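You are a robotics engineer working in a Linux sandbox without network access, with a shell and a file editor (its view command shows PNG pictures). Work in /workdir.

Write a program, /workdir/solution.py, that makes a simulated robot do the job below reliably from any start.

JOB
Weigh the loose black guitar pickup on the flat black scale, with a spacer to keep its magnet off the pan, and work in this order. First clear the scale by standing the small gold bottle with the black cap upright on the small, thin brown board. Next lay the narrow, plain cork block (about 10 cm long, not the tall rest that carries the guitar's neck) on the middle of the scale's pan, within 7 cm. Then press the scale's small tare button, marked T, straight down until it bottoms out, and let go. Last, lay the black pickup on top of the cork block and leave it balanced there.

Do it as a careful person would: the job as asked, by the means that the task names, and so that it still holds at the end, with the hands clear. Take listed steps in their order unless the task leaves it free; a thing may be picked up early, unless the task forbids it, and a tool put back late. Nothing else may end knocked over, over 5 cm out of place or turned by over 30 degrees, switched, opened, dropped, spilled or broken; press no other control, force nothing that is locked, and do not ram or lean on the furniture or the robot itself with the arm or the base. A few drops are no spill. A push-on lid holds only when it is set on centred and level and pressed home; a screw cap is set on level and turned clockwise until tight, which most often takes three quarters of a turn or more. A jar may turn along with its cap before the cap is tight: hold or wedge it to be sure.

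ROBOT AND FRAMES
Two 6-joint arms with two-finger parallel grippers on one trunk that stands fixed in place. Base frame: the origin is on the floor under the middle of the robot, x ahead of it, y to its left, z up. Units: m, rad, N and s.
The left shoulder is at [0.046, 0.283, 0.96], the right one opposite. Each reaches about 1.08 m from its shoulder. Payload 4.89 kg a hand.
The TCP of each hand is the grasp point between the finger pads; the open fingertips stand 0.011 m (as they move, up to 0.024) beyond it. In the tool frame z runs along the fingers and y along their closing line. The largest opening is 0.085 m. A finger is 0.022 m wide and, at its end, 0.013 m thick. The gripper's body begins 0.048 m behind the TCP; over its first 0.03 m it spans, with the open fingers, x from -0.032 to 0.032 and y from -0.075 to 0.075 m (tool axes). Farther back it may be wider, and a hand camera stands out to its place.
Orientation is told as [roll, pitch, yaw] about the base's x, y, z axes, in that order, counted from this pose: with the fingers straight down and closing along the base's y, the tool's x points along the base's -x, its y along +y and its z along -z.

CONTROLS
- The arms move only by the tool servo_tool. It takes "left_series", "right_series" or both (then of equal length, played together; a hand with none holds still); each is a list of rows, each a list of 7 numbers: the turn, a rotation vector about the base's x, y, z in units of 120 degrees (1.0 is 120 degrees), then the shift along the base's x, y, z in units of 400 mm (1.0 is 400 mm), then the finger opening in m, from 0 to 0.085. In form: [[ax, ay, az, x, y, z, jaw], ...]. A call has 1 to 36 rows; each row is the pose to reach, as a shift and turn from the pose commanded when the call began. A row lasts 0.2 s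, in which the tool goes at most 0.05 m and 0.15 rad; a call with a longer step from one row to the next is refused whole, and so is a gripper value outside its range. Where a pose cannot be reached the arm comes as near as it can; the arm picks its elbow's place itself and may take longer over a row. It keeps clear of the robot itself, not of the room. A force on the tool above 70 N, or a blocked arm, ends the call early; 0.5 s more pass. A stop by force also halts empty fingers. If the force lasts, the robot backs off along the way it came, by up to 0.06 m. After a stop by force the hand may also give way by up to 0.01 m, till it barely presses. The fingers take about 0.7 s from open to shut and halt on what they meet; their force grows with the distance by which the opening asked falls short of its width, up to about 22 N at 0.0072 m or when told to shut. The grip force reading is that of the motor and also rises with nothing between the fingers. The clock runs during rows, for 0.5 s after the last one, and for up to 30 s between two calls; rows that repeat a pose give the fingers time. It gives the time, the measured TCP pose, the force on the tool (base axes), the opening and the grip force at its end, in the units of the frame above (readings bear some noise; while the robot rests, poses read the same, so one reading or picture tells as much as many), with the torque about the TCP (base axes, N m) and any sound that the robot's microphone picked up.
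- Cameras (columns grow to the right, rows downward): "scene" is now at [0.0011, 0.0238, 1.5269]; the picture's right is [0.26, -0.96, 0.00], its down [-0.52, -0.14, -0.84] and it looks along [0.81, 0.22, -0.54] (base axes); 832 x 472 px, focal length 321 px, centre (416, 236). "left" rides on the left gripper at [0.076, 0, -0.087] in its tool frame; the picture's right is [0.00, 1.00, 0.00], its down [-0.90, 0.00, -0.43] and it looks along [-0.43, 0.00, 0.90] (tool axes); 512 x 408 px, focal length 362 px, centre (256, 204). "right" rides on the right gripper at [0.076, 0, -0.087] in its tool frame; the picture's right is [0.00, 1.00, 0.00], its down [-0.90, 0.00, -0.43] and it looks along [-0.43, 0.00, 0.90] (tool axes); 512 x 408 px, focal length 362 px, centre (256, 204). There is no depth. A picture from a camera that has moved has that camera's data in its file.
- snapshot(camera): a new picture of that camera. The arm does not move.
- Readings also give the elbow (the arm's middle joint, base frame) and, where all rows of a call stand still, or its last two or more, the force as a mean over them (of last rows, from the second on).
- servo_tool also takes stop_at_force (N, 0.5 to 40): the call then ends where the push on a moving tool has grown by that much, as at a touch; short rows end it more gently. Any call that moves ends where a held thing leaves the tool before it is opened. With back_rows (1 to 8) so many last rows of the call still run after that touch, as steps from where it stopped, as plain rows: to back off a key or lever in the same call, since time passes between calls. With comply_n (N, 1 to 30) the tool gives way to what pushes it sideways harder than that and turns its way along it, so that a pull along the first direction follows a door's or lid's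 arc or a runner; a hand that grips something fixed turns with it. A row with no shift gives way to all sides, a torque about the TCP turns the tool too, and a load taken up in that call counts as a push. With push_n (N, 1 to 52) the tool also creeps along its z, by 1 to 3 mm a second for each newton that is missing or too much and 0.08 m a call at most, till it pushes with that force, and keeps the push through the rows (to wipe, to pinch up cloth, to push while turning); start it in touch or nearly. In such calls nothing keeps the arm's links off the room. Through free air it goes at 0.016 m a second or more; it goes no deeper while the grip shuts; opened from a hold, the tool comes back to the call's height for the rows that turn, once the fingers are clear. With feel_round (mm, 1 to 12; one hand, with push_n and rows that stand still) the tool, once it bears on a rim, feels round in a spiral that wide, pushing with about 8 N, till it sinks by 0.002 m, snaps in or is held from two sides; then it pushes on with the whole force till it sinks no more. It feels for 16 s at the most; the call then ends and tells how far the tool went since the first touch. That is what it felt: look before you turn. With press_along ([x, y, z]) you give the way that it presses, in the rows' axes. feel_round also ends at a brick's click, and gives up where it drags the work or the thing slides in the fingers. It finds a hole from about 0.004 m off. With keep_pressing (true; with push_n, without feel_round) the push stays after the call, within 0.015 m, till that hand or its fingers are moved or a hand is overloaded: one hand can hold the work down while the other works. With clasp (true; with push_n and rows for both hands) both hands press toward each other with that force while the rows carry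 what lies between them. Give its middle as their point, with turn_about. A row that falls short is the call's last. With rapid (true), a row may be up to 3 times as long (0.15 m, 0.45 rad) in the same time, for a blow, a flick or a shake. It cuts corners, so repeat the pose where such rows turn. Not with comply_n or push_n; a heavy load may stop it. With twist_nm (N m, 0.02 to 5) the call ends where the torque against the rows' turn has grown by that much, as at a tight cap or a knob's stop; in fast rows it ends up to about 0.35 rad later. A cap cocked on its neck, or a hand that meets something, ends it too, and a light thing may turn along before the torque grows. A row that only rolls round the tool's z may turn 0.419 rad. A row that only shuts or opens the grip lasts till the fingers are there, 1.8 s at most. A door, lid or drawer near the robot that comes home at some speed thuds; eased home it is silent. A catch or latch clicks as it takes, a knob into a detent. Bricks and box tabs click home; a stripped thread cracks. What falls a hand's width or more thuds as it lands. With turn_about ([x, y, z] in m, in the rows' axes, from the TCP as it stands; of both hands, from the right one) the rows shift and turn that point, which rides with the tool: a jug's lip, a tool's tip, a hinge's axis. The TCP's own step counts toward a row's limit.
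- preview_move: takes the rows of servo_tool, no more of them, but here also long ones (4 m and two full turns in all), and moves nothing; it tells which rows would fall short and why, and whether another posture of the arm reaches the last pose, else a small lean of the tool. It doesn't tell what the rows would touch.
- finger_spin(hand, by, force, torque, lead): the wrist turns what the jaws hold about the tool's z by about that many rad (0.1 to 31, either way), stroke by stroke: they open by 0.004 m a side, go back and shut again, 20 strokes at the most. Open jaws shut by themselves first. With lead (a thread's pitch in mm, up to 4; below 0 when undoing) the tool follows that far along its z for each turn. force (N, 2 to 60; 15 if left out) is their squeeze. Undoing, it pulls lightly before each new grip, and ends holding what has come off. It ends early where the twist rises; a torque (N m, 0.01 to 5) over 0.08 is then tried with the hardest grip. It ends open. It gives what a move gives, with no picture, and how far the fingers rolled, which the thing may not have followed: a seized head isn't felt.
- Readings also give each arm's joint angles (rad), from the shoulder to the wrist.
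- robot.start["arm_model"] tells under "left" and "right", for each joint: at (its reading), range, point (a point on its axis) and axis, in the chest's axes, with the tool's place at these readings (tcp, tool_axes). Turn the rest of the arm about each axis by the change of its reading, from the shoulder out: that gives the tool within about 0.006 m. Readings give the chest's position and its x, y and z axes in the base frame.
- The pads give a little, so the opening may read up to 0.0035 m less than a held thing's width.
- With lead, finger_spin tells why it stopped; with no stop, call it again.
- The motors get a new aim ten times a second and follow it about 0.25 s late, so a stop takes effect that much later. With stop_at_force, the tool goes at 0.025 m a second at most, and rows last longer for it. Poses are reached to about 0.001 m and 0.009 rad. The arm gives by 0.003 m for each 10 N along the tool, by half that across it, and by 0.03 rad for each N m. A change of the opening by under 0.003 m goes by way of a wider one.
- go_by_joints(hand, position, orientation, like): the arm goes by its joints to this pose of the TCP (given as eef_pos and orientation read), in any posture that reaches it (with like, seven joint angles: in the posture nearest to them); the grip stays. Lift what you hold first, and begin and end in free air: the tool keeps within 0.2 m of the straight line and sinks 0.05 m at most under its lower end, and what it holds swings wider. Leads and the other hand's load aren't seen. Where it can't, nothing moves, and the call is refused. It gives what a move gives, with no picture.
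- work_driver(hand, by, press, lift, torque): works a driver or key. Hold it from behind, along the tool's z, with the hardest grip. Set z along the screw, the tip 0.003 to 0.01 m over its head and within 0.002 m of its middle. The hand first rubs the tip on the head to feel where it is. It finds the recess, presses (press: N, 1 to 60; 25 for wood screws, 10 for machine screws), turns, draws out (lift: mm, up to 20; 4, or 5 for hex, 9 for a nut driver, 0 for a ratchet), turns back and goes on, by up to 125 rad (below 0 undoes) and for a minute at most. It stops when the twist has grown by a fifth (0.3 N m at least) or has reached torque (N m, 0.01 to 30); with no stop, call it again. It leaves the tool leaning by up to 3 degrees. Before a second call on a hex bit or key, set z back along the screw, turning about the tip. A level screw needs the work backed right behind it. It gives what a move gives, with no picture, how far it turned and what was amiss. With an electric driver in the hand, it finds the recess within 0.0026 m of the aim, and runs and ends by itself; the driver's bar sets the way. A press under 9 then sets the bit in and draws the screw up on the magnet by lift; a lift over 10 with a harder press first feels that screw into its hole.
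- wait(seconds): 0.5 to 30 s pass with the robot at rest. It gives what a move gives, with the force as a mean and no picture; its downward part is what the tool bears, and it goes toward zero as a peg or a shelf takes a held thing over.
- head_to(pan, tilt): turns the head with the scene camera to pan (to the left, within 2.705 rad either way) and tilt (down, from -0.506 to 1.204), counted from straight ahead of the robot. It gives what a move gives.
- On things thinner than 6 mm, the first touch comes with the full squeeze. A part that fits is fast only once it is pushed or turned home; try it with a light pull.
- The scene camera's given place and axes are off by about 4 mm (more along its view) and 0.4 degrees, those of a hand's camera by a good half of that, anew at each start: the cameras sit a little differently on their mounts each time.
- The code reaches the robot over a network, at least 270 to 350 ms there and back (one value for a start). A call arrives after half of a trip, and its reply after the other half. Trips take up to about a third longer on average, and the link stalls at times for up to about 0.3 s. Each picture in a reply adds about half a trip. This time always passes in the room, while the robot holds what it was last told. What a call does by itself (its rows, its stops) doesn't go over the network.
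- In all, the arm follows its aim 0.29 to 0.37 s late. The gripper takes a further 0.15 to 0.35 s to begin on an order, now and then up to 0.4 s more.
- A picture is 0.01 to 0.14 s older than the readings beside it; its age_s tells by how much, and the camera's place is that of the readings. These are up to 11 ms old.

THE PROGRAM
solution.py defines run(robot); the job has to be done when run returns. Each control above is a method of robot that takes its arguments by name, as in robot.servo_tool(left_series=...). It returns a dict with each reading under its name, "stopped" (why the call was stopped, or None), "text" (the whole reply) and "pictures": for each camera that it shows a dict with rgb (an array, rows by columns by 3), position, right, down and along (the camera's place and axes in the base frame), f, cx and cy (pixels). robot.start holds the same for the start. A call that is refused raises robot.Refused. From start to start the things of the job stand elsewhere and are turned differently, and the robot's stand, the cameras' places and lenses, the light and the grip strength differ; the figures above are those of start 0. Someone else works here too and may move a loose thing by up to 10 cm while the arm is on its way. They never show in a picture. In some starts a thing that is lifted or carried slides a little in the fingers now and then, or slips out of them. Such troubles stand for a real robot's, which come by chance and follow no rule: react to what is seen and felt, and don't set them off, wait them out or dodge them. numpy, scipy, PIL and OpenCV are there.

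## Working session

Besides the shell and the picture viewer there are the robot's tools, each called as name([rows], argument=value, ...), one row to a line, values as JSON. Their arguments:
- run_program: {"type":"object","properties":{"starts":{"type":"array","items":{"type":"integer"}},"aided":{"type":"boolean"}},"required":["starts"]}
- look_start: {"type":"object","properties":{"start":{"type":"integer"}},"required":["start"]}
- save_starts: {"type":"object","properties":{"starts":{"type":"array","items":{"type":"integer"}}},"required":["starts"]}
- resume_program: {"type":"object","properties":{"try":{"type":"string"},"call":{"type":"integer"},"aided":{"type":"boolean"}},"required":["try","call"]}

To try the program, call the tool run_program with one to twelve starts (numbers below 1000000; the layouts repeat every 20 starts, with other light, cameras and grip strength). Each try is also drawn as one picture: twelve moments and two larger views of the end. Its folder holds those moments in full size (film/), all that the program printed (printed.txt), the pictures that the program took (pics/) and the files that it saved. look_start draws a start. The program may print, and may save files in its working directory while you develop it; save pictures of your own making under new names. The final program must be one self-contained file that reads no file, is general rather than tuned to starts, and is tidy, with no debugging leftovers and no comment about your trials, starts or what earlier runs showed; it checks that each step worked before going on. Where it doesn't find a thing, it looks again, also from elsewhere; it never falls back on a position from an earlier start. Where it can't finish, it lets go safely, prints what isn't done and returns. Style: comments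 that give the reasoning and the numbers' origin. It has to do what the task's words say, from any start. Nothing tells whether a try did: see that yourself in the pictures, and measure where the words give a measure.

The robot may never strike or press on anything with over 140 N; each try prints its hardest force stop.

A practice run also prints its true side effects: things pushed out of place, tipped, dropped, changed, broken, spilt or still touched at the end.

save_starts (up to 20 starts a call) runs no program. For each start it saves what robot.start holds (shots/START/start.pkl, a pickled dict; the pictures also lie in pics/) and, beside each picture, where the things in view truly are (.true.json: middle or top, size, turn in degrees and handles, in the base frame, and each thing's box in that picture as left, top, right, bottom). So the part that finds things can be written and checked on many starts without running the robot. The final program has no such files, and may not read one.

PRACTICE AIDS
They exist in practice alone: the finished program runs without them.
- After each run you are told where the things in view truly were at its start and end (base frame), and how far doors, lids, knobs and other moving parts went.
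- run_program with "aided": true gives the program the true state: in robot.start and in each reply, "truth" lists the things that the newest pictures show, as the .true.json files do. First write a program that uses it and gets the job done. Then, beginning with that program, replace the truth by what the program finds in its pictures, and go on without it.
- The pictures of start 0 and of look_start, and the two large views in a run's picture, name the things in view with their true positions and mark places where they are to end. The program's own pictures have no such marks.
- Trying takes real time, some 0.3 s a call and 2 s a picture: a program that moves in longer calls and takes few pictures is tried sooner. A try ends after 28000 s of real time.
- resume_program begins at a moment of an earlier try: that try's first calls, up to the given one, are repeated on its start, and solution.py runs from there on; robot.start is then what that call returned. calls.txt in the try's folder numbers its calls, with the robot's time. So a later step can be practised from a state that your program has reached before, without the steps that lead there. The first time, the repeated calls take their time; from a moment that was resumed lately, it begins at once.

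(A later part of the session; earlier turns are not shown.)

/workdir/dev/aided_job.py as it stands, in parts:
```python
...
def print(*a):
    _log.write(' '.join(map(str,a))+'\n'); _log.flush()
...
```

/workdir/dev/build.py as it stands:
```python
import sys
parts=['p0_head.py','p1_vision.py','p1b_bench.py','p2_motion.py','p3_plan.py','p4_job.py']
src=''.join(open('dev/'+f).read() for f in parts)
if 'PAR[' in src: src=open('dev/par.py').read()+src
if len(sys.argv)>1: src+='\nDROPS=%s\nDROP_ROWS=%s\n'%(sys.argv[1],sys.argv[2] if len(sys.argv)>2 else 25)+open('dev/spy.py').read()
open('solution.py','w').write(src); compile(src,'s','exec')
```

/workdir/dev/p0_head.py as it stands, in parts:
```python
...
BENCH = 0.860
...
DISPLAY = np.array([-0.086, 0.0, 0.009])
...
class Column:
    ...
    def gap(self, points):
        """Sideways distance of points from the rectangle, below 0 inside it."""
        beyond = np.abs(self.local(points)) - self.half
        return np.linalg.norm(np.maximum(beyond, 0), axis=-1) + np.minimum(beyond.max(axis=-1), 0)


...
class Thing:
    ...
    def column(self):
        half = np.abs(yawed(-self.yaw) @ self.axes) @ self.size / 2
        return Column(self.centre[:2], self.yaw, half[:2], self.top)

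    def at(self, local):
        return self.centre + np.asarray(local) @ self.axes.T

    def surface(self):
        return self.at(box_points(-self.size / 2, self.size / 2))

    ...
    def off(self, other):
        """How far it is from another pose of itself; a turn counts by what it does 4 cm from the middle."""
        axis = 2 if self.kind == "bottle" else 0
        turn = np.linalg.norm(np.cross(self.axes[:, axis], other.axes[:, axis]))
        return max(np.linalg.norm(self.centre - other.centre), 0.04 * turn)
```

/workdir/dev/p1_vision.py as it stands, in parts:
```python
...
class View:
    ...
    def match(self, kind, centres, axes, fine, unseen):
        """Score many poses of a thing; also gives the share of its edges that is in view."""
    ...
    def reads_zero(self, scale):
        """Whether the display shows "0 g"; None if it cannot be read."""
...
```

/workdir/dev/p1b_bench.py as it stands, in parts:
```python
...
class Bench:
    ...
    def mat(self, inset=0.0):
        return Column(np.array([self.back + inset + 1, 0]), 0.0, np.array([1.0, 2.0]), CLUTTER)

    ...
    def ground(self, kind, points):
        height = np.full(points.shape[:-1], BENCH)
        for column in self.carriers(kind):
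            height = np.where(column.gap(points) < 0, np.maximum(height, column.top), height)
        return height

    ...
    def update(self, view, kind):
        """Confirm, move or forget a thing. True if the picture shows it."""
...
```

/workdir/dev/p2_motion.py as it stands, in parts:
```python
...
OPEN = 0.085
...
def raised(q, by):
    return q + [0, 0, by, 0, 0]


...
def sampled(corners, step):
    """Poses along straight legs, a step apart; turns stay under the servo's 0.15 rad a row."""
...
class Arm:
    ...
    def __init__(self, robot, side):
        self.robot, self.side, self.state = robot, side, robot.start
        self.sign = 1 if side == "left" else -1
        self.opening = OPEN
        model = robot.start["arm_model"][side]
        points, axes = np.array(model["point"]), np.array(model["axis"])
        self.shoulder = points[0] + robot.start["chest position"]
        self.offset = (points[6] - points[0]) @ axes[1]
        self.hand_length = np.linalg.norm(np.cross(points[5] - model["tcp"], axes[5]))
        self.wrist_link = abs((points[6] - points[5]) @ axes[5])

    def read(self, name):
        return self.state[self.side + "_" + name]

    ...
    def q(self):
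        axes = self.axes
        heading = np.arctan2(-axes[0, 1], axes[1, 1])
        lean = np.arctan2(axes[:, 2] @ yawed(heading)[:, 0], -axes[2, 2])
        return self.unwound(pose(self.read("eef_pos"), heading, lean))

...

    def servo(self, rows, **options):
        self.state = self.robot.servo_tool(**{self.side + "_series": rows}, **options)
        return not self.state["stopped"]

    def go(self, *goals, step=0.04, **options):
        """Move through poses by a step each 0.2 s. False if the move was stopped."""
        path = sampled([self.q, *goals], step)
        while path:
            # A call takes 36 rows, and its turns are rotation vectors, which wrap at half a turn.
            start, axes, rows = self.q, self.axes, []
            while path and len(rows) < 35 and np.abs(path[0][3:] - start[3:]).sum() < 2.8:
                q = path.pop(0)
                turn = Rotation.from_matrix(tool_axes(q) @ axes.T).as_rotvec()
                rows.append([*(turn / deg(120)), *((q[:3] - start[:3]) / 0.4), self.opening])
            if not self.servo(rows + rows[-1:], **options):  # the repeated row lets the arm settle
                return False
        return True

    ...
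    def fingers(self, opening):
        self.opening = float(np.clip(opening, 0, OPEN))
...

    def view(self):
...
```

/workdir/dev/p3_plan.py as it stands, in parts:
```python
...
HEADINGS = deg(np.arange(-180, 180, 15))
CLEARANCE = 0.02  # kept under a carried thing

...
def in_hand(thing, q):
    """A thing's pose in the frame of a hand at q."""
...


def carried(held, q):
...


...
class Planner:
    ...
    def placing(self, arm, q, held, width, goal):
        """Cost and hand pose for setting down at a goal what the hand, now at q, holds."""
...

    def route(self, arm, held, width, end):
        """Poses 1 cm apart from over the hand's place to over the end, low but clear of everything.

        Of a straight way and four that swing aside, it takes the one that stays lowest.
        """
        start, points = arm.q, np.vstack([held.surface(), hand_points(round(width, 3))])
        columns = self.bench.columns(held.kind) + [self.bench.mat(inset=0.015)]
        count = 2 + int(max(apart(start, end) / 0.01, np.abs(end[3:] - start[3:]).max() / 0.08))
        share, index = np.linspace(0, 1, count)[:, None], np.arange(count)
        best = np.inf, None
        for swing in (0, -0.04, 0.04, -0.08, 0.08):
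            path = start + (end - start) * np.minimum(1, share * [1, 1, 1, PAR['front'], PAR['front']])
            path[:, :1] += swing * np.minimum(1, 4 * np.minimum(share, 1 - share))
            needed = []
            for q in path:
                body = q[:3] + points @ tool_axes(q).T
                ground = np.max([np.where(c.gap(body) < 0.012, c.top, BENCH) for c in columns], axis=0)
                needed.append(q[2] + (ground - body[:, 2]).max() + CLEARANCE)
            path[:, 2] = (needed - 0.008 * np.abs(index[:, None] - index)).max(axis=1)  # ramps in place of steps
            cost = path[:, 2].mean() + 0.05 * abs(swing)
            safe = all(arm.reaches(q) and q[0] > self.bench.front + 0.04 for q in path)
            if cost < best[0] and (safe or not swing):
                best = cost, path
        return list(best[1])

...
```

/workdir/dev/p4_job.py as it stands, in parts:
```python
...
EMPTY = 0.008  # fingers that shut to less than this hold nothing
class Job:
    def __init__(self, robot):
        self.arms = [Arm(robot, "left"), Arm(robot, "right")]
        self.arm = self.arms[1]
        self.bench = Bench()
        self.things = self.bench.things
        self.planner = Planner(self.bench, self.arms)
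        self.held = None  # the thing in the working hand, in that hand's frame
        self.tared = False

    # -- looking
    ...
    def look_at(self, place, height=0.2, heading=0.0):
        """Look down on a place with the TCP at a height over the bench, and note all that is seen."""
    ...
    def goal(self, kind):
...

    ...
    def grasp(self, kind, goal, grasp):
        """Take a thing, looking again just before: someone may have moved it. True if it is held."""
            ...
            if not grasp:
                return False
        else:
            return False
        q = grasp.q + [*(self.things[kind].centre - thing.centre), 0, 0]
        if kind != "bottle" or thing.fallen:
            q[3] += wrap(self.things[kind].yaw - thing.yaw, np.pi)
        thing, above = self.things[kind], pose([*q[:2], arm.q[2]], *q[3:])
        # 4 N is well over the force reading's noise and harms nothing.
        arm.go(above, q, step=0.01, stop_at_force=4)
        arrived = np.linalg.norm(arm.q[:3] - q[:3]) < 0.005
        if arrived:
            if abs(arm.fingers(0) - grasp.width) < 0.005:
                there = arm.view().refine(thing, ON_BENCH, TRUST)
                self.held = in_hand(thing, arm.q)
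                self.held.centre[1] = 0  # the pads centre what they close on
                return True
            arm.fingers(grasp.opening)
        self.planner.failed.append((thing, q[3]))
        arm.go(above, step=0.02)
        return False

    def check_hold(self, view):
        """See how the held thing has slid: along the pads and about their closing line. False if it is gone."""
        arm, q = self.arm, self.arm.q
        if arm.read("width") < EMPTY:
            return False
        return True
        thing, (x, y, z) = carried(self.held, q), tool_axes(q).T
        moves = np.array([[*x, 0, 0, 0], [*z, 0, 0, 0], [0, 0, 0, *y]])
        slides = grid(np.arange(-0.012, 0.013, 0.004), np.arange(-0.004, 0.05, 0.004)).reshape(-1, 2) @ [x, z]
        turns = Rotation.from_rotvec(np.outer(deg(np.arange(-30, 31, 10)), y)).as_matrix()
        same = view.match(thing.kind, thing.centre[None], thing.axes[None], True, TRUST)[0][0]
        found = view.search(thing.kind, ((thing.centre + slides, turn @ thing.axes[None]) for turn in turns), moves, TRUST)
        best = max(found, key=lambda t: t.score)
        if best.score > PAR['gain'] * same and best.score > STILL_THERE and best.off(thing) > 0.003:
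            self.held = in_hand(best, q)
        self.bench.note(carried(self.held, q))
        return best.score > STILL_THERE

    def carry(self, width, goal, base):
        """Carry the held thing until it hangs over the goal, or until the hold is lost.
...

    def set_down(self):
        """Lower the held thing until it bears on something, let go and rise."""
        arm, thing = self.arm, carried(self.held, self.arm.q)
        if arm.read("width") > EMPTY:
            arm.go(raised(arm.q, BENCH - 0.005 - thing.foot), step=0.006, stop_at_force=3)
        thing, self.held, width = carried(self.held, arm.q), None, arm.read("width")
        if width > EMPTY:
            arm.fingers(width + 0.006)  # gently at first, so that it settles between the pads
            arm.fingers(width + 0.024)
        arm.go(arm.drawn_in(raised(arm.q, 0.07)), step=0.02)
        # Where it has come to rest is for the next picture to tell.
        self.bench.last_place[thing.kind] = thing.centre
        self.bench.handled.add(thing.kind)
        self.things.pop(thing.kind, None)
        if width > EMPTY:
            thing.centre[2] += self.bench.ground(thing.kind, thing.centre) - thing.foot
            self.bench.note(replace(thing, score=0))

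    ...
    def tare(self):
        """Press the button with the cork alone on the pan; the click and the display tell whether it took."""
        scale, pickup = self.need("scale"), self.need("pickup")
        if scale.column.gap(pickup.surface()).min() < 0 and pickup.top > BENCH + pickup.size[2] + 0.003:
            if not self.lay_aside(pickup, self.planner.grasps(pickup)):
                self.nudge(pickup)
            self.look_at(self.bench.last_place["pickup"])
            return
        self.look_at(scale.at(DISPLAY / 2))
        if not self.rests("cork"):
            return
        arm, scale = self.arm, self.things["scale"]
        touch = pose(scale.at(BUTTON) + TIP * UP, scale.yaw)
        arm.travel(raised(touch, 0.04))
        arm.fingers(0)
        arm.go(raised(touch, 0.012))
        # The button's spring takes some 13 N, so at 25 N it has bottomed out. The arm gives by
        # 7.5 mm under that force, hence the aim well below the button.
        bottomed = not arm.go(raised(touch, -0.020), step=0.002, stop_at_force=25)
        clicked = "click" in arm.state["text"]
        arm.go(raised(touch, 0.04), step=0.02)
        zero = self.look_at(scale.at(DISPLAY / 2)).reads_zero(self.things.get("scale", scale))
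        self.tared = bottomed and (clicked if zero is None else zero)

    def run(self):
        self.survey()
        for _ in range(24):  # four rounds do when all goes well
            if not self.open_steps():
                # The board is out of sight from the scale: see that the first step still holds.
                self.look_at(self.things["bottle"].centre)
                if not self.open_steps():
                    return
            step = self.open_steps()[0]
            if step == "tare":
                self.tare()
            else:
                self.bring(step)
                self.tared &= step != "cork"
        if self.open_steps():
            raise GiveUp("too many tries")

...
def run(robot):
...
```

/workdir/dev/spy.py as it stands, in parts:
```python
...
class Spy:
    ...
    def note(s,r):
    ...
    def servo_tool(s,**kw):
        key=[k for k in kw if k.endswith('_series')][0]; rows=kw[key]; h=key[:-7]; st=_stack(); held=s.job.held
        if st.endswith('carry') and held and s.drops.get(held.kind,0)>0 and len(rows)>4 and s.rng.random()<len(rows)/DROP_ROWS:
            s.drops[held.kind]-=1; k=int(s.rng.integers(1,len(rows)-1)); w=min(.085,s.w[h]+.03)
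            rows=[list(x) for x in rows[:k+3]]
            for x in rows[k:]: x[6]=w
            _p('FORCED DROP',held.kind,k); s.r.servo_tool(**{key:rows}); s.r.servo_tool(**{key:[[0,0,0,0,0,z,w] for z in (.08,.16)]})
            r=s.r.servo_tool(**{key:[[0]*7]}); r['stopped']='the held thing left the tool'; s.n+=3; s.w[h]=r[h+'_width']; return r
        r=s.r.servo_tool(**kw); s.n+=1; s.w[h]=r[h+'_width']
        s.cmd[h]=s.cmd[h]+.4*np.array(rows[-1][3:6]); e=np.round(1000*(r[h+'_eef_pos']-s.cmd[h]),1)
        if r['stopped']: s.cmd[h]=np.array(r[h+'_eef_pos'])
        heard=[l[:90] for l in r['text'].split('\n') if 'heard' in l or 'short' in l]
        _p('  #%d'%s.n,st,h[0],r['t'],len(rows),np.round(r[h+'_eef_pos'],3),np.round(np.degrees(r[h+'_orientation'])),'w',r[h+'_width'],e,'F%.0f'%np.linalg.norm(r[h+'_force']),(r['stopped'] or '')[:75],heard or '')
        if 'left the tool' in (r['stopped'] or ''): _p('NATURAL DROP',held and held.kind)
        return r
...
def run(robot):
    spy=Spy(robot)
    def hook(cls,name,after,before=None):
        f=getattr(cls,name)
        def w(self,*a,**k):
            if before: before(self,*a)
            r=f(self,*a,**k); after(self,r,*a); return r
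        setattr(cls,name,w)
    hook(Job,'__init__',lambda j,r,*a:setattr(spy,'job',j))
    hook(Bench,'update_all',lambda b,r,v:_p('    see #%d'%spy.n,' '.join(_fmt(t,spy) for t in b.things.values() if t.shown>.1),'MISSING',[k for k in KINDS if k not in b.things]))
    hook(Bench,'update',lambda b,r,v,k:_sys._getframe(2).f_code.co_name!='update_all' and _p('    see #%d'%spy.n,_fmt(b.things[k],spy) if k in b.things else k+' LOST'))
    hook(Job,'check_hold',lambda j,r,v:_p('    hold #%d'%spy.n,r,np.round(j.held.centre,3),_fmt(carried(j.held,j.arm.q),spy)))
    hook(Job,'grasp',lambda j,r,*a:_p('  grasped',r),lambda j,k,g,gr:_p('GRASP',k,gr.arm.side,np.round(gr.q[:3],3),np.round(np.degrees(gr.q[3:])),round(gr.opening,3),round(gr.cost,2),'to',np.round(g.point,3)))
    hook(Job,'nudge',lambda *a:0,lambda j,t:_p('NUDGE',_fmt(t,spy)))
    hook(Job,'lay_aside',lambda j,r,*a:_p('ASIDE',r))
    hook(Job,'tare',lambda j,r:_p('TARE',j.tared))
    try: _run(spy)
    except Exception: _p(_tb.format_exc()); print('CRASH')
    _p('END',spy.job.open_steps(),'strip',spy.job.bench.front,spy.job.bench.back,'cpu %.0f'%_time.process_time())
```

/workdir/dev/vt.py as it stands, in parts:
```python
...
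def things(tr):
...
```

```bash
cd /workdir; python3 - <<'E'
s=open('dev/p4_job.py').read()
a=s.index("        # 4 N is well over"); b=s.index("    def set_down")
s=s[:a]+'''        # 4 N is well over the force reading's noise and harms nothing.
        arm.go(above, q, step=0.01, stop_at_force=4)
        if np.linalg.norm(arm.q[:3] - q[:3]) < 0.006:
            if abs(arm.fingers(0) - grasp.width) < 0.005:
                self.held = in_hand(thing, arm.q)
                self.held.centre[1] = 0  # the pads centre what they close on
                return True
            arm.fingers(grasp.opening)
        self.planner.failed.append((thing, q[3]))
        arm.go(above, step=0.02)
        return False

    def carry(self, width, goal, base):
        """Carry the held thing until it hangs over the goal, or until the hold is lost."""
        arm, kind = self.arm, self.held.kind
        route = self.planner.route(arm, self.held, width, goal)
        if base:
            # Just short of the base it is still in view: see that nobody has moved it.
            known = self.things[base]
            short = sum(1 for _ in itertools.takewhile(
                lambda q: known.column.gap(carried(self.held, q).surface()).min() > 0.01, route))
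            if short and not arm.go(*route[:short], step=0.016):
                return
            route = route[short:]
            self.bench.note(carried(self.held, arm.q))
            if self.bench.update(arm.view(), base) and self.things[base].off(known) > 0.012:
                route = self.planner.route(arm, self.held, width, self.goal(kind))
            else:
                self.bench.note(known)  # this close view is partial: only a plain shift counts
        if route and arm.read("width") > EMPTY:
            arm.go(*route, step=0.016)

'''+s[b:]
s=s.replace("arm.go(raised(arm.q, BENCH - 0.005 - thing.foot), step=0.006, stop_at_force=3)","arm.go(raised(arm.q, BENCH - 0.008 - thing.foot), step=0.006, stop_at_force=3)")
a=s.index("        arm.go(raised(touch, 0.012))"); b=s.index("    def run(self)")
s=s[:a]+'''        touched = not arm.go(raised(touch, 0.008), raised(touch, -0.008), step=0.004, stop_at_force=2)
        # 10 N sink the button by 1.6 of its 2 mm, so a steady 25 N hold it at the bottom.
        if touched:
            arm.go(arm.q, rest=5, push_n=25)
        bottomed, clicked = arm.read("force")[2] > 20, "click" in arm.state["text"]
        arm.go(raised(touch, 0.04), step=0.02)
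        zero = self.look_at(scale.at(DISPLAY / 2)).reads_zero(self.things.get("scale", scale))
        # Glare can spoil the reading of the display: from the second click on, the click is enough.
        self.clicks += clicked
        self.tared = bottomed and bool(zero or self.clicks > (zero is False))

'''+s[b:]
s=s.replace("        self.tared = False\n","        self.tared, self.clicks = False, 0\n")
s=s.replace('''                self.tared &= step != "cork"
''','''                if step == "cork":
                    self.tared, self.clicks = False, 0
''')
open('dev/p4_job.py','w').write(s)

s=open('dev/p3_plan.py').read()
s=s.replace('''    def route(self, arm, held, width, end):
        """Poses 1 cm apart from over the hand's place to over the end, low but clear of everything.
''','''    def route(self, arm, held, width, goal):
        """Poses 1 cm apart from over the hand's place to over a goal, low but clear of everything.
''')
s=s.replace('''        columns = self.bench.columns(held.kind) + [self.bench.mat(inset=0.015)]
''','''        _, end = self.placing(arm, start, held, width, goal)
        if end is None:
            return []
        columns = self.bench.columns(held.kind) + [self.bench.mat(inset=0.015)]
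''')
s=s.replace('''            path[:, 2] = (needed -''','''            # A thing can slide down in the fingers till it stands on the ground. To clear a step
            # even then, the hand rises by 7 mm more than the step, and stays that much higher.
            needed += np.minimum(0.007, np.cumsum(np.diff(needed, prepend=needed[0]).clip(0)))
            path[:, 2] = (needed -''')
s=s.replace("CLEARANCE = 0.02 ","CLEARANCE = 0.016 ")
open('dev/p3_plan.py','w').write(s)

s=open('dev/p2_motion.py').read()
s=s.replace('''        self.opening = OPEN
        model''','''        self.opening, self.aim = OPEN, np.array(self.read("eef_pos"))
        model''')
s=s.replace('''**options)
        return not self.state["stopped"]
''','''**options)
        # Rows count from the place last aimed at, which friction keeps the hand up to 6 mm short of.
        # After a stop, a push or a miss the aim is where the hand has come to.
        self.aim = self.aim + 0.4 * np.array(rows[-1][3:6])
        if self.state["stopped"] or "push_n" in options or np.linalg.norm(self.aim - self.read("eef_pos")) > 0.009:
            self.aim = np.array(self.read("eef_pos"))
        return not self.state["stopped"]
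''')
s=s.replace('''    def go(self, *goals, step=0.04, **options):
        """Move through poses by a step each 0.2 s. False if the move was stopped."""
        path = sampled([self.q, *goals], step)
''','''    def go(self, *goals, step=0.04, rest=1, **options):
        """Move through poses by a step each 0.2 s and rest there for some rows. False if the move was stopped."""
        path = sampled([self.q, *goals], step)
        path += path[-1:] * rest
''')
s=s.replace("len(rows) < 35","len(rows) < 36").replace("(q[:3] - start[:3]) / 0.4","(q[:3] - self.aim) / 0.4")
s=s.replace("if not self.servo(rows + rows[-1:], **options):  # the repeated row lets the arm settle","if not self.servo(rows, **options):")
open('dev/p2_motion.py','w').write(s)
s=open('dev/spy.py').read()
s='\n'.join(l for l in s.split('\n') if "'check_hold'" not in l)
s=s.replace("if r['stopped']: s.cmd","if r['stopped'] or 'push_n' in kw: s.cmd")
s=s.replace("r['stopped']='the held thing left the tool'; s.n+=3;","r['stopped']='the held thing left the tool'; s.cmd[h]=np.array(r[h+'_eef_pos']); s.n+=3;")
s=s.replace("'F%.0f'%np.linalg.norm(r[h+'_force'])","'F%.0f/%.0f'%(np.linalg.norm(r[h+'_force']),r[h+'_force'][2])")
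open('dev/spy.py','w').write(s)
E
python3 dev/build.py "dict(bottle=1,cork=1,pickup=1)" 25
cat > dev/sum.py <<'E'
import sys,glob,re
for d in sorted(glob.glob('runs/%s_*'%sys.argv[1]),key=lambda d:int(d.split('start')[1])):
    L=open(d+'/log.txt').read().split('\n'); out=[]
    for l in L:
        n=re.match(r'\s+(?:see )?#(\d+)',l)
        if n: last=n.group(1)
        if l.startswith('GRASP'): out.append('G'+l.split()[1][0]+'@'+last)
        elif 'grasped False' in l: out.append('miss')
        elif l.startswith('FORCED'): out.append('FD')
        elif l.startswith('NATURAL'): out.append('ND!')
        elif l.startswith(('NUDGE','ASIDE')): out.append(l[:5]+'@'+last)
        elif l.startswith('TARE'): out.append('T'+l[5])
        elif '!!' in l: out+=['ERR%s:%s@%s'%(k[:2],e,last) for k,e in re.findall(r'(\w+)\([^)]* e(\d+)!!',l)]
        elif 'need/look_at' in l and '#' in l: out.append('s')
        elif l.startswith('END'): out.append(re.sub(' strip.*cpu',' cpu',l))
        elif 'Error' in l: out.append(l)
    print(d[5:],' '.join(out))
E
python3 dev/sum.py 006
```

```text
006_start2 Gb@10 Gc@27 TT Gp@54 miss Gp@60 END [] cpu 25
006_start3 Gb@10 Gc@27 TT Gp@54 END [] cpu 20
006_start4 Gb@10 Gc@28 TT Gp@55 END [] cpu 24
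006_start5 Gb@10 Gc@27 TT Gp@54 ND! ERRpi:74@60 Gp@66 END [] cpu 34
006_start7 Gb@10 Gc@27 TT Gp@54 END [] cpu 24
006_start8 Gb@10 Gc@27 TT Gp@54 END [] cpu 18
006_start9 Gb@10 Gc@27 TT Gp@54 END [] cpu 23
006_start10 Gb@10 Gc@27 TT Gp@54 miss Gp@60 END [] cpu 25
006_start12 Gb@10 Gc@27 TT Gp@55 END [] cpu 22
006_start13 Gb@10 Gc@27 TT Gp@54 END [] cpu 31
006_start17 Gb@10 Gc@27 miss Gc@33 TT Gp@60 ND! ERRpi:74@66 Gp@72 END [] cpu 34
006_start18 Gb@10 Gc@27 TT Gp@56 END [] cpu 24
```

run_program(starts=[20,21,22,24,25,27,28,31,32,33,34,35], aided=true)

```text
start 20: the program ran to its end; ended at 265 s after 105 calls; force stops 0; side effects: none; picture: runs/007_start20/film.png
truly, at the start (base frame, m): gold touch-up bottle middle [0.778, 0.0, 0.909], turned -90.0 degrees; fibreboard offcut middle [0.802, 0.328, 0.863], turned -73.0 degrees; cork block middle [0.675, 0.21, 0.879], turned 85.0 degrees; parts scale pan top [0.778, 0.0, 0.878], turned -90.0 degrees; parts scale tare button middle [0.674, -0.055, 0.879], slid to -0.0 (shut 0.0, open 0.002); black spare pickup middle [0.822, -0.212, 0.87], turned 142.0 degrees; gold touch-up bottle cap middle [0.778, 0.0, 0.94], turned -90.0 degrees; parts scale middle [0.76, 0.0, 0.869], turned -90.0 degrees
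truly, at the end (base frame, m): gold touch-up bottle middle [0.8, 0.328, 0.897], turned -93.0 degrees; fibreboard offcut middle [0.802, 0.328, 0.863], turned -73.0 degrees; cork block middle [0.785, 0.001, 0.897], turned 90.0 degrees; parts scale pan top [0.778, 0.0, 0.878], turned -90.0 degrees; black spare pickup middle [0.787, 0.004, 0.926], turned 90.0 degrees; gold touch-up bottle cap middle [0.8, 0.328, 0.928], turned -93.0 degrees
truly, parts that move: parts scale tare button slides from 0 (shut) to 2 (open) mm: -0 at the start, -0 to 2 on the way, -0 at the end; pickup selector switch turns from -22 (shut) to 22 (open) degrees: -0 at the start, -0 to -0 on the way, -0 at the end; tailpiece turns from 0 (shut) to 110 (open) degrees: -0 at the start, -0 to -0 on the way, -0 at the end; top tool chest drawer slides from 0 (shut) to 375 (open) mm: 0 at the start, 0 to 0 on the way, 0 at the end; neck volume knob turns from 0 (shut) to 300 (open) degrees: 0 at the start, 0 to 0 on the way, 0 at the end; neck tone knob turns from 0 (shut) to 300 (open) degrees: 0 at the start, 0 to 0 on the way, 0 at the end; second tool chest drawer slides from 0 (shut) to 375 (open) mm: 0 at the start, 0 to 0 on the way, 0 at the end; soldering station switch turns from -20 (shut) to 20 (open) degrees: -20 at the start, -20 to -20 on the way, -20 at the end
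Done: bottle on the board, cork on the pan, scale tared, pickup on the cork.

start 21: the program ran to its end; ended at 217 s after 91 calls; force stops 0; side effects: none; picture: runs/007_start21/film.png
truly, at the start (base frame, m): gold touch-up bottle middle [0.778, 0.0, 0.909], turned -90.0 degrees; fibreboard offcut middle [0.727, 0.471, 0.863], turned -111.0 degrees; cork block middle [0.754, 0.245, 0.879], turned 84.0 degrees; parts scale pan top [0.778, 0.0, 0.878], turned -90.0 degrees; parts scale tare button middle [0.674, -0.055, 0.879], slid to -0.0 (shut 0.0, open 0.002); black spare pickup middle [0.767, -0.159, 0.87], turned -149.0 degrees; gold touch-up bottle cap middle [0.778, 0.0, 0.94], turned -90.0 degrees; parts scale middle [0.76, 0.0, 0.869], turned -90.0 degrees
truly, at the end (base frame, m): gold touch-up bottle middle [0.725, 0.47, 0.897], turned -77.0 degrees; fibreboard offcut middle [0.727, 0.471, 0.863], turned -111.0 degrees; cork block middle [0.776, -0.002, 0.897], turned 90.0 degrees; parts scale pan top [0.778, 0.0, 0.878], turned -90.0 degrees; parts scale tare button middle [0.674, -0.055, 0.879], slid to -0.0 (shut 0.0, open 0.002); black spare pickup middle [0.771, -0.004, 0.926], turned -90.0 degrees; gold touch-up bottle cap middle [0.725, 0.47, 0.928], turned -77.0 degrees
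truly, parts that move: parts scale tare button slides from 0 (shut) to 2 (open) mm: -0 at the start, -0 to 2 on the way, -0 at the end; pickup selector switch turns from -22 (shut) to 22 (open) degrees: -0 at the start, -0 to -0 on the way, -0 at the end; tailpiece turns from 0 (shut) to 110 (open) degrees: -0 at the start, -0 to -0 on the way, -0 at the end; top tool chest drawer slides from 0 (shut) to 375 (open) mm: 0 at the start, 0 to 0 on the way, 0 at the end; neck volume knob turns from 0 (shut) to 300 (open) degrees: 0 at the start, 0 to 0 on the way, 0 at the end; second tool chest drawer slides from 0 (shut) to 375 (open) mm: 0 at the start, 0 to 0 on the way, 0 at the end
Done: bottle on the board, cork on the pan, scale tared, pickup on the cork.

start 22: the program ran to its end; ended at 259 s after 118 calls; force stops 0; side effects: none; picture: runs/007_start22/film.png
truly, at the start (base frame, m): gold touch-up bottle middle [0.778, -0.1, 0.909], turned -90.0 degrees; fibreboard offcut middle [0.728, 0.48, 0.863], turned 31.0 degrees; cork block middle [0.789, 0.073, 0.879], turned -86.0 degrees; parts scale pan top [0.778, -0.1, 0.878], turned -90.0 degrees; parts scale tare button middle [0.674, -0.155, 0.879], slid to -0.0 (shut 0.0, open 0.002); black spare pickup middle [0.735, -0.292, 0.87], turned -151.0 degrees; gold touch-up bottle cap middle [0.778, -0.1, 0.94], turned -90.0 degrees; parts scale middle [0.76, -0.1, 0.869], turned -90.0 degrees
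truly, at the end (base frame, m): gold touch-up bottle middle [0.73, 0.485, 0.897], turned -100.0 degrees; fibreboard offcut middle [0.728, 0.48, 0.863], turned 31.0 degrees; cork block middle [0.78, -0.103, 0.897], turned -91.0 degrees; parts scale pan top [0.778, -0.1, 0.878], turned -90.0 degrees; parts scale tare button middle [0.674, -0.155, 0.879], slid to -0.0 (shut 0.0, open 0.002); black spare pickup middle [0.774, -0.105, 0.926], turned -88.0 degrees; gold touch-up bottle cap middle [0.73, 0.485, 0.928], turned -100.0 degrees
truly, parts that move: parts scale tare button slides from 0 (shut) to 2 (open) mm: -0 at the start, -0 to 2 on the way, -0 at the end; pickup selector switch turns from -22 (shut) to 22 (open) degrees: -0 at the start, -0 to -0 on the way, -0 at the end; tailpiece turns from 0 (shut) to 110 (open) degrees: -0 at the start, -0 to -0 on the way, -0 at the end; top tool chest drawer slides from 0 (shut) to 375 (open) mm: 0 at the start, 0 to 0 on the way, 0 at the end; neck volume knob turns from 0 (shut) to 300 (open) degrees: 0 at the start, 0 to 0 on the way, 0 at the end; second tool chest drawer slides from 0 (shut) to 375 (open) mm: 0 at the start, 0 to 0 on the way, 0 at the end; third tool chest drawer slides from 0 (shut) to 375 (open) mm: 0 at the start, 0 to 0 on the way, 0 at the end
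Done: bottle on the board, cork on the pan, scale tared, pickup on the cork.

start 24: the program ran to its end; ended at 237 s after 105 calls; force stops 0; side effects: none; picture: runs/007_start24/film.png
truly, at the start (base frame, m): gold touch-up bottle middle [0.778, -0.05, 0.909], turned -90.0 degrees; fibreboard offcut middle [0.72, 0.499, 0.863], turned 180.0 degrees; cork block middle [0.742, 0.327, 0.879], turned -120.0 degrees; parts scale pan top [0.778, -0.05, 0.878], turned -90.0 degrees; parts scale tare button middle [0.674, -0.105, 0.879], slid to -0.0 (shut 0.0, open 0.002); black spare pickup middle [0.703, -0.372, 0.87], turned -156.0 degrees; gold touch-up bottle cap middle [0.778, -0.05, 0.94], turned -90.0 degrees
truly, at the end (base frame, m): gold touch-up bottle middle [0.719, 0.498, 0.897], turned -87.0 degrees; fibreboard offcut middle [0.72, 0.499, 0.863], turned 180.0 degrees; cork block middle [0.776, -0.048, 0.897], turned -89.0 degrees; parts scale pan top [0.778, -0.05, 0.878], turned -90.0 degrees; black spare pickup middle [0.769, -0.045, 0.926], turned -89.0 degrees; gold touch-up bottle cap middle [0.719, 0.498, 0.928], turned -87.0 degrees
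truly, parts that move: parts scale tare button slides from 0 (shut) to 2 (open) mm: -0 at the start, -0 to 2 on the way, -0 at the end; pickup selector switch turns from -22 (shut) to 22 (open) degrees: -0 at the start, -0 to -0 on the way, -0 at the end; tailpiece turns from 0 (shut) to 110 (open) degrees: -0 at the start, -0 to -0 on the way, -0 at the end; top tool chest drawer slides from 0 (shut) to 375 (open) mm: 0 at the start, 0 to 0 on the way, 0 at the end; second tool chest drawer slides from 0 (shut) to 375 (open) mm: 0 at the start, 0 to 0 on the way, 0 at the end; soldering station switch turns from -20 (shut) to 20 (open) degrees: -20 at the start, -20 to -20 on the way, -20 at the end; third tool chest drawer slides from 0 (shut) to 375 (open) mm: 0 at the start, 0 to 0 on the way, 0 at the end
Done: bottle on the board, cork on the pan, scale tared, pickup on the cork.

start 25: the program ran to its end; ended at 211 s after 92 calls; force stops 0; side effects: none; picture: runs/007_start25/film.png
truly, at the start (base frame, m): gold touch-up bottle middle [0.728, -0.05, 0.909], turned -90.0 degrees; fibreboard offcut middle [0.637, 0.359, 0.863], turned -14.0 degrees; cork block middle [0.743, 0.085, 0.879], turned 161.0 degrees; parts scale pan top [0.728, -0.05, 0.878], turned -90.0 degrees; parts scale tare button middle [0.624, -0.105, 0.879], slid to -0.0 (shut 0.0, open 0.002); black spare pickup middle [0.767, -0.239, 0.87], turned -28.0 degrees; gold touch-up bottle cap middle [0.728, -0.05, 0.94], turned -90.0 degrees; parts scale middle [0.71, -0.05, 0.869], turned -90.0 degrees
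truly, at the end (base frame, m): gold touch-up bottle middle [0.639, 0.359, 0.897], turned -96.0 degrees; fibreboard offcut middle [0.637, 0.359, 0.863], turned -14.0 degrees; cork block middle [0.728, -0.048, 0.897], turned 90.0 degrees; parts scale pan top [0.728, -0.05, 0.878], turned -90.0 degrees; black spare pickup middle [0.724, -0.05, 0.926], turned -90.0 degrees; gold touch-up bottle cap middle [0.639, 0.359, 0.928], turned -96.0 degrees
truly, parts that move: parts scale tare button slides from 0 (shut) to 2 (open) mm: -0 at the start, -0 to 2 on the way, -0 at the end; pickup selector switch turns from -22 (shut) to 22 (open) degrees: -0 at the start, -0 to -0 on the way, -0 at the end; tailpiece turns from 0 (shut) to 110 (open) degrees: -0 at the start, -0 to -0 on the way, -0 at the end; top tool chest drawer slides from 0 (shut) to 375 (open) mm: 0 at the start, 0 to 0 on the way, 0 at the end; neck volume knob turns from 0 (shut) to 300 (open) degrees: 0 at the start, 0 to 0 on the way, 0 at the end; second tool chest drawer slides from 0 (shut) to 375 (open) mm: 0 at the start, 0 to 0 on the way, 0 at the end; soldering station switch turns from -20 (shut) to 20 (open) degrees: -20 at the start, -20 to -20 on the way, -20 at the end
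Done: bottle on the board, cork on the pan, scale tared, pickup on the cork.

start 27: the program ran to its end; ended at 242 s after 97 calls; force stops 0; side effects: none; picture: runs/007_start27/film.png
truly, at the start (base frame, m): gold touch-up bottle middle [0.778, -0.05, 0.909], turned -90.0 degrees; fibreboard offcut middle [0.813, 0.265, 0.863], turned -120.0 degrees; cork block middle [0.67, 0.11, 0.879], turned 121.0 degrees; parts scale pan top [0.778, -0.05, 0.878], turned -90.0 degrees; parts scale tare button middle [0.674, -0.105, 0.879], slid to -0.0 (shut 0.0, open 0.002); black spare pickup middle [0.771, -0.437, 0.87], turned -177.0 degrees; gold touch-up bottle cap middle [0.778, -0.05, 0.94], turned -90.0 degrees; parts scale middle [0.76, -0.05, 0.869], turned -90.0 degrees
truly, at the end (base frame, m): gold touch-up bottle middle [0.812, 0.266, 0.897], turned 144.0 degrees; fibreboard offcut middle [0.813, 0.265, 0.863], turned -120.0 degrees; cork block middle [0.778, -0.049, 0.897], turned 88.0 degrees; parts scale pan top [0.778, -0.05, 0.878], turned -90.0 degrees; black spare pickup middle [0.769, -0.048, 0.926], turned -91.0 degrees; gold touch-up bottle cap middle [0.812, 0.266, 0.928], turned 144.0 degrees
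truly, parts that move: parts scale tare button slides from 0 (shut) to 2 (open) mm: -0 at the start, -0 to 2 on the way, -0 at the end; pickup selector switch turns from -22 (shut) to 22 (open) degrees: -0 at the start, -0 to -0 on the way, -0 at the end; tailpiece turns from 0 (shut) to 110 (open) degrees: -0 at the start, -0 to -0 on the way, -0 at the end; top tool chest drawer slides from 0 (shut) to 375 (open) mm: 0 at the start, 0 to 0 on the way, 0 at the end; neck volume knob turns from 0 (shut) to 300 (open) degrees: 0 at the start, 0 to 0 on the way, 0 at the end; second tool chest drawer slides from 0 (shut) to 375 (open) mm: 0 at the start, 0 to 0 on the way, 0 at the end; spare pot's shaft turns from 0 (shut) to 300 (open) degrees: 0 at the start, 0 to 0 on the way, 0 at the end; third tool chest drawer slides from 0 (shut) to 375 (open) mm: 0 at the start, 0 to 0 on the way, 0 at the end
Done: bottle on the board, cork on the pan, scale tared, pickup on the cork.

start 28: the program ran to its end; ended at 211 s after 91 calls; force stops 0; side effects: none; picture: runs/007_start28/film.png
truly, at the start (base frame, m): gold touch-up bottle middle [0.778, 0.0, 0.909], turned -90.0 degrees; fibreboard offcut middle [0.805, 0.311, 0.863], turned -3.0 degrees; cork block middle [0.776, 0.186, 0.879], turned -1.0 degrees; parts scale pan top [0.778, 0.0, 0.878], turned -90.0 degrees; parts scale tare button middle [0.674, -0.055, 0.879], slid to -0.0 (shut 0.0, open 0.002); black spare pickup middle [0.808, -0.336, 0.87], turned 57.0 degrees; gold touch-up bottle cap middle [0.778, 0.0, 0.94], turned -90.0 degrees; parts scale middle [0.76, 0.0, 0.869], turned -90.0 degrees
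truly, at the end (base frame, m): gold touch-up bottle middle [0.805, 0.31, 0.897], turned -91.0 degrees; fibreboard offcut middle [0.805, 0.311, 0.863], turned -3.0 degrees; cork block middle [0.78, 0.002, 0.897], turned -90.0 degrees; parts scale pan top [0.778, 0.0, 0.878], turned -90.0 degrees; parts scale tare button middle [0.674, -0.055, 0.879], slid to -0.0 (shut 0.0, open 0.002); black spare pickup middle [0.783, 0.005, 0.926], turned 90.0 degrees; gold touch-up bottle cap middle [0.805, 0.31, 0.928], turned -91.0 degrees
truly, parts that move: parts scale tare button slides from 0 (shut) to 2 (open) mm: -0 at the start, -0 to 2 on the way, -0 at the end; pickup selector switch turns from -22 (shut) to 22 (open) degrees: -0 at the start, -0 to -0 on the way, -0 at the end; tailpiece turns from 0 (shut) to 110 (open) degrees: -0 at the start, -0 to -0 on the way, -0 at the end; top tool chest drawer slides from 0 (shut) to 375 (open) mm: 0 at the start, 0 to 0 on the way, 0 at the end; neck volume knob turns from 0 (shut) to 300 (open) degrees: 0 at the start, 0 to 0 on the way, 0 at the end; neck tone knob turns from 0 (shut) to 300 (open) degrees: 0 at the start, 0 to 0 on the way, 0 at the end; second tool chest drawer slides from 0 (shut) to 375 (open) mm: 0 at the start, 0 to 0 on the way, 0 at the end; spare pot's shaft turns from 0 (shut) to 300 (open) degrees: 0 at the start, 0 to 0 on the way, 0 at the end
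Done: bottle on the board, cork on the pan, scale tared, pickup on the cork.

start 31: the program ran to its end; ended at 287 s after 114 calls; force stops 0; side effects: none; picture: runs/007_start31/film.png
truly, at the start (base frame, m): gold touch-up bottle middle [0.728, -0.05, 0.909], turned -90.0 degrees; fibreboard offcut middle [0.679, 0.424, 0.863], turned -47.0 degrees; cork block middle [0.694, 0.196, 0.879], turned -57.0 degrees; parts scale pan top [0.728, -0.05, 0.878], turned -90.0 degrees; parts scale tare button middle [0.624, -0.105, 0.879], slid to -0.0 (shut 0.0, open 0.002); black spare pickup middle [0.623, -0.484, 0.87], turned -57.0 degrees; gold touch-up bottle cap middle [0.728, -0.05, 0.94], turned -90.0 degrees; parts scale middle [0.71, -0.05, 0.869], turned -90.0 degrees
truly, at the end (base frame, m): gold touch-up bottle middle [0.682, 0.421, 0.897], turned -85.0 degrees; fibreboard offcut middle [0.679, 0.424, 0.863], turned -47.0 degrees; cork block middle [0.731, -0.05, 0.897], turned -91.0 degrees; parts scale pan top [0.728, -0.05, 0.878], turned -90.0 degrees; black spare pickup middle [0.726, -0.055, 0.926], turned -90.0 degrees; gold touch-up bottle cap middle [0.682, 0.421, 0.928], turned -85.0 degrees
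truly, parts that move: parts scale tare button slides from 0 (shut) to 2 (open) mm: -0 at the start, -0 to 2 on the way, -0 at the end; pickup selector switch turns from -22 (shut) to 22 (open) degrees: -0 at the start, -0 to -0 on the way, -0 at the end; bass thumbwheel turns from 0 (shut) to 360 (open) degrees: 0 at the start, 0 to 0 on the way, 0 at the end; tailpiece turns from 0 (shut) to 110 (open) degrees: -0 at the start, -0 to -0 on the way, -0 at the end; top tool chest drawer slides from 0 (shut) to 375 (open) mm: 0 at the start, 0 to 0 on the way, 0 at the end; neck volume knob turns from 0 (shut) to 300 (open) degrees: 0 at the start, 0 to 0 on the way, 0 at the end; neck tone knob turns from 0 (shut) to 300 (open) degrees: 0 at the start, 0 to 0 on the way, 0 at the end; second tool chest drawer slides from 0 (shut) to 375 (open) mm: 0 at the start, 0 to 0 on the way, 0 at the end
Done: bottle on the board, cork on the pan, scale tared, pickup on the cork.

start 32: the program ran to its end; ended at 213 s after 91 calls; force stops 0; side effects: none; picture: runs/007_start32/film.png
truly, at the start (base frame, m): gold touch-up bottle middle [0.778, 0.0, 0.909], turned -90.0 degrees; fibreboard offcut middle [0.821, 0.492, 0.863], turned -6.0 degrees; cork block middle [0.829, 0.345, 0.879], turned 83.0 degrees; parts scale pan top [0.778, 0.0, 0.878], turned -90.0 degrees; parts scale tare button middle [0.674, -0.055, 0.879], slid to -0.0 (shut 0.0, open 0.002); black spare pickup middle [0.758, -0.146, 0.87], turned 6.0 degrees; gold touch-up bottle cap middle [0.778, 0.0, 0.94], turned -90.0 degrees; parts scale middle [0.76, 0.0, 0.869], turned -90.0 degrees
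truly, at the end (base frame, m): gold touch-up bottle middle [0.819, 0.488, 0.897], turned -90.0 degrees; fibreboard offcut middle [0.821, 0.492, 0.863], turned -6.0 degrees; cork block middle [0.772, 0.024, 0.897], turned 90.0 degrees; parts scale pan top [0.778, 0.0, 0.878], turned -90.0 degrees; black spare pickup middle [0.782, 0.023, 0.926], turned 90.0 degrees; gold touch-up bottle cap middle [0.819, 0.488, 0.928], turned -90.0 degrees
truly, parts that move: parts scale tare button slides from 0 (shut) to 2 (open) mm: -0 at the start, -0 to 2 on the way, -0 at the end; pickup selector switch turns from -22 (shut) to 22 (open) degrees: -0 at the start, -0 to -0 on the way, -0 at the end; bass thumbwheel turns from 0 (shut) to 360 (open) degrees: 0 at the start, 0 to 0 on the way, 0 at the end; tailpiece turns from 0 (shut) to 110 (open) degrees: -0 at the start, -0 to -0 on the way, -0 at the end; top tool chest drawer slides from 0 (shut) to 375 (open) mm: 0 at the start, 0 to 0 on the way, 0 at the end; neck volume knob turns from 0 (shut) to 300 (open) degrees: 0 at the start, 0 to 0 on the way, 0 at the end; neck tone knob turns from 0 (shut) to 300 (open) degrees: 0 at the start, 0 to 0 on the way, 0 at the end; bridge volume knob turns from 0 (shut) to 300 (open) degrees: 0 at the start, 0 to 0 on the way, 0 at the end
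Done: bottle on the board, cork on the pan, scale tared, pickup on the cork.

start 33: the program ran to its end; ended at 228 s after 95 calls; force stops 0; side effects: none; picture: runs/007_start33/film.png
truly, at the start (base frame, m): gold touch-up bottle middle [0.778, 0.0, 0.909], turned -90.0 degrees; fibreboard offcut middle [0.731, 0.391, 0.863], turned 64.0 degrees; cork block middle [0.845, 0.158, 0.879], turned -82.0 degrees; parts scale pan top [0.778, 0.0, 0.878], turned -90.0 degrees; parts scale tare button middle [0.674, -0.055, 0.879], slid to -0.0 (shut 0.0, open 0.002); black spare pickup middle [0.675, -0.467, 0.87], turned 19.0 degrees; gold touch-up bottle cap middle [0.778, 0.0, 0.94], turned -90.0 degrees; parts scale middle [0.76, 0.0, 0.869], turned -90.0 degrees
truly, at the end (base frame, m): gold touch-up bottle middle [0.734, 0.389, 0.897], turned -80.0 degrees; fibreboard offcut middle [0.731, 0.391, 0.863], turned 64.0 degrees; cork block middle [0.776, 0.0, 0.897], turned -90.0 degrees; parts scale pan top [0.778, 0.0, 0.878], turned -90.0 degrees; black spare pickup middle [0.782, -0.002, 0.926], turned 91.0 degrees; gold touch-up bottle cap middle [0.734, 0.389, 0.928], turned -80.0 degrees
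truly, parts that move: parts scale tare button slides from 0 (shut) to 2 (open) mm: -0 at the start, -0 to 2 on the way, -0 at the end; pickup selector switch turns from -22 (shut) to 22 (open) degrees: -0 at the start, -0 to -0 on the way, -0 at the end; tailpiece turns from 0 (shut) to 110 (open) degrees: -0 at the start, -0 to -0 on the way, -0 at the end; top tool chest drawer slides from 0 (shut) to 375 (open) mm: 0 at the start, 0 to 0 on the way, 0 at the end; second tool chest drawer slides from 0 (shut) to 375 (open) mm: 0 at the start, 0 to 0 on the way, 0 at the end; spare pot's shaft turns from 0 (shut) to 300 (open) degrees: 0 at the start, 0 to 0 on the way, 0 at the end; third tool chest drawer slides from 0 (shut) to 375 (open) mm: 0 at the start, 0 to 0 on the way, 0 at the end
Done: bottle on the board, cork on the pan, scale tared, pickup on the cork.

start 34: the program ran to its end; ended at 226 s after 91 calls; force stops 0; side effects: none; picture: runs/007_start34/film.png
truly, at the start (base frame, m): gold touch-up bottle middle [0.828, -0.05, 0.909], turned -90.0 degrees; fibreboard offcut middle [0.807, 0.359, 0.863], turned -137.0 degrees; cork block middle [0.845, 0.137, 0.879], turned -13.0 degrees; parts scale pan top [0.828, -0.05, 0.878], turned -90.0 degrees; parts scale tare button middle [0.724, -0.105, 0.879], slid to -0.0 (shut 0.0, open 0.002); black spare pickup middle [0.837, -0.477, 0.87], turned 0.0 degrees; gold touch-up bottle cap middle [0.828, -0.05, 0.94], turned -90.0 degrees; parts scale middle [0.81, -0.05, 0.869], turned -90.0 degrees
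truly, at the end (base frame, m): gold touch-up bottle middle [0.808, 0.359, 0.897], turned -79.0 degrees; fibreboard offcut middle [0.807, 0.359, 0.863], turned -137.0 degrees; cork block middle [0.825, -0.048, 0.897], turned -89.0 degrees; parts scale pan top [0.828, -0.05, 0.878], turned -90.0 degrees; black spare pickup middle [0.836, -0.049, 0.926], turned 90.0 degrees; gold touch-up bottle cap middle [0.808, 0.359, 0.928], turned -79.0 degrees
truly, parts that move: parts scale tare button slides from 0 (shut) to 2 (open) mm: -0 at the start, -0 to 2 on the way, -0 at the end; pickup selector switch turns from -22 (shut) to 22 (open) degrees: -0 at the start, -0 to -0 on the way, -0 at the end; tailpiece turns from 0 (shut) to 110 (open) degrees: -0 at the start, -0 to -0 on the way, -0 at the end; top tool chest drawer slides from 0 (shut) to 375 (open) mm: 0 at the start, 0 to 0 on the way, 0 at the end; neck volume knob turns from 0 (shut) to 300 (open) degrees: 0 at the start, 0 to 0 on the way, 0 at the end; second tool chest drawer slides from 0 (shut) to 375 (open) mm: 0 at the start, 0 to 0 on the way, 0 at the end; soldering station switch turns from -20 (shut) to 20 (open) degrees: -20 at the start, -20 to -20 on the way, -20 at the end; heat dial turns from 0 (shut) to 180 (open) degrees: 0 at the start, 0 to 0 on the way, 0 at the end
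Done: bottle on the board, cork on the pan, scale tared, pickup on the cork.

start 35: the program ran to its end; ended at 204 s after 89 calls; force stops 0; side effects: none; picture: runs/007_start35/film.png
truly, at the start (base frame, m): gold touch-up bottle middle [0.728, -0.05, 0.909], turned -90.0 degrees; fibreboard offcut middle [0.735, 0.259, 0.863], turned -140.0 degrees; cork block middle [0.657, 0.126, 0.879], turned -88.0 degrees; parts scale pan top [0.728, -0.05, 0.878], turned -90.0 degrees; parts scale tare button middle [0.624, -0.105, 0.879], slid to -0.0 (shut 0.0, open 0.002); black spare pickup middle [0.756, -0.458, 0.87], turned 45.0 degrees; gold touch-up bottle cap middle [0.728, -0.05, 0.94], turned -90.0 degrees
truly, at the end (base frame, m): gold touch-up bottle middle [0.736, 0.259, 0.897], turned -89.0 degrees; fibreboard offcut middle [0.735, 0.259, 0.863], turned -140.0 degrees; cork block middle [0.728, -0.045, 0.897], turned -91.0 degrees; parts scale pan top [0.728, -0.05, 0.878], turned -90.0 degrees; parts scale tare button middle [0.624, -0.105, 0.879], slid to -0.0 (shut 0.0, open 0.002); black spare pickup middle [0.735, -0.045, 0.926], turned 90.0 degrees; gold touch-up bottle cap middle [0.736, 0.259, 0.928], turned -89.0 degrees
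truly, parts that move: parts scale tare button slides from 0 (shut) to 2 (open) mm: -0 at the start, -0 to 2 on the way, -0 at the end; pickup selector switch turns from -22 (shut) to 22 (open) degrees: -0 at the start, -0 to -0 on the way, -0 at the end; bass thumbwheel turns from 0 (shut) to 360 (open) degrees: 0 at the start, 0 to 0 on the way, 0 at the end; tailpiece turns from 0 (shut) to 110 (open) degrees: -0 at the start, -0 to -0 on the way, -0 at the end; top tool chest drawer slides from 0 (shut) to 375 (open) mm: 0 at the start, 0 to 0 on the way, 0 at the end; neck volume knob turns from 0 (shut) to 300 (open) degrees: 0 at the start, 0 to 0 on the way, 0 at the end; second tool chest drawer slides from 0 (shut) to 375 (open) mm: 0 at the start, 0 to 0 on the way, 0 at the end; heat dial turns from 0 (shut) to 180 (open) degrees: 0 at the start, 0 to 0 on the way, 0 at the end
Done: bottle on the board, cork on the pan, scale tared, pickup on the cork.
```

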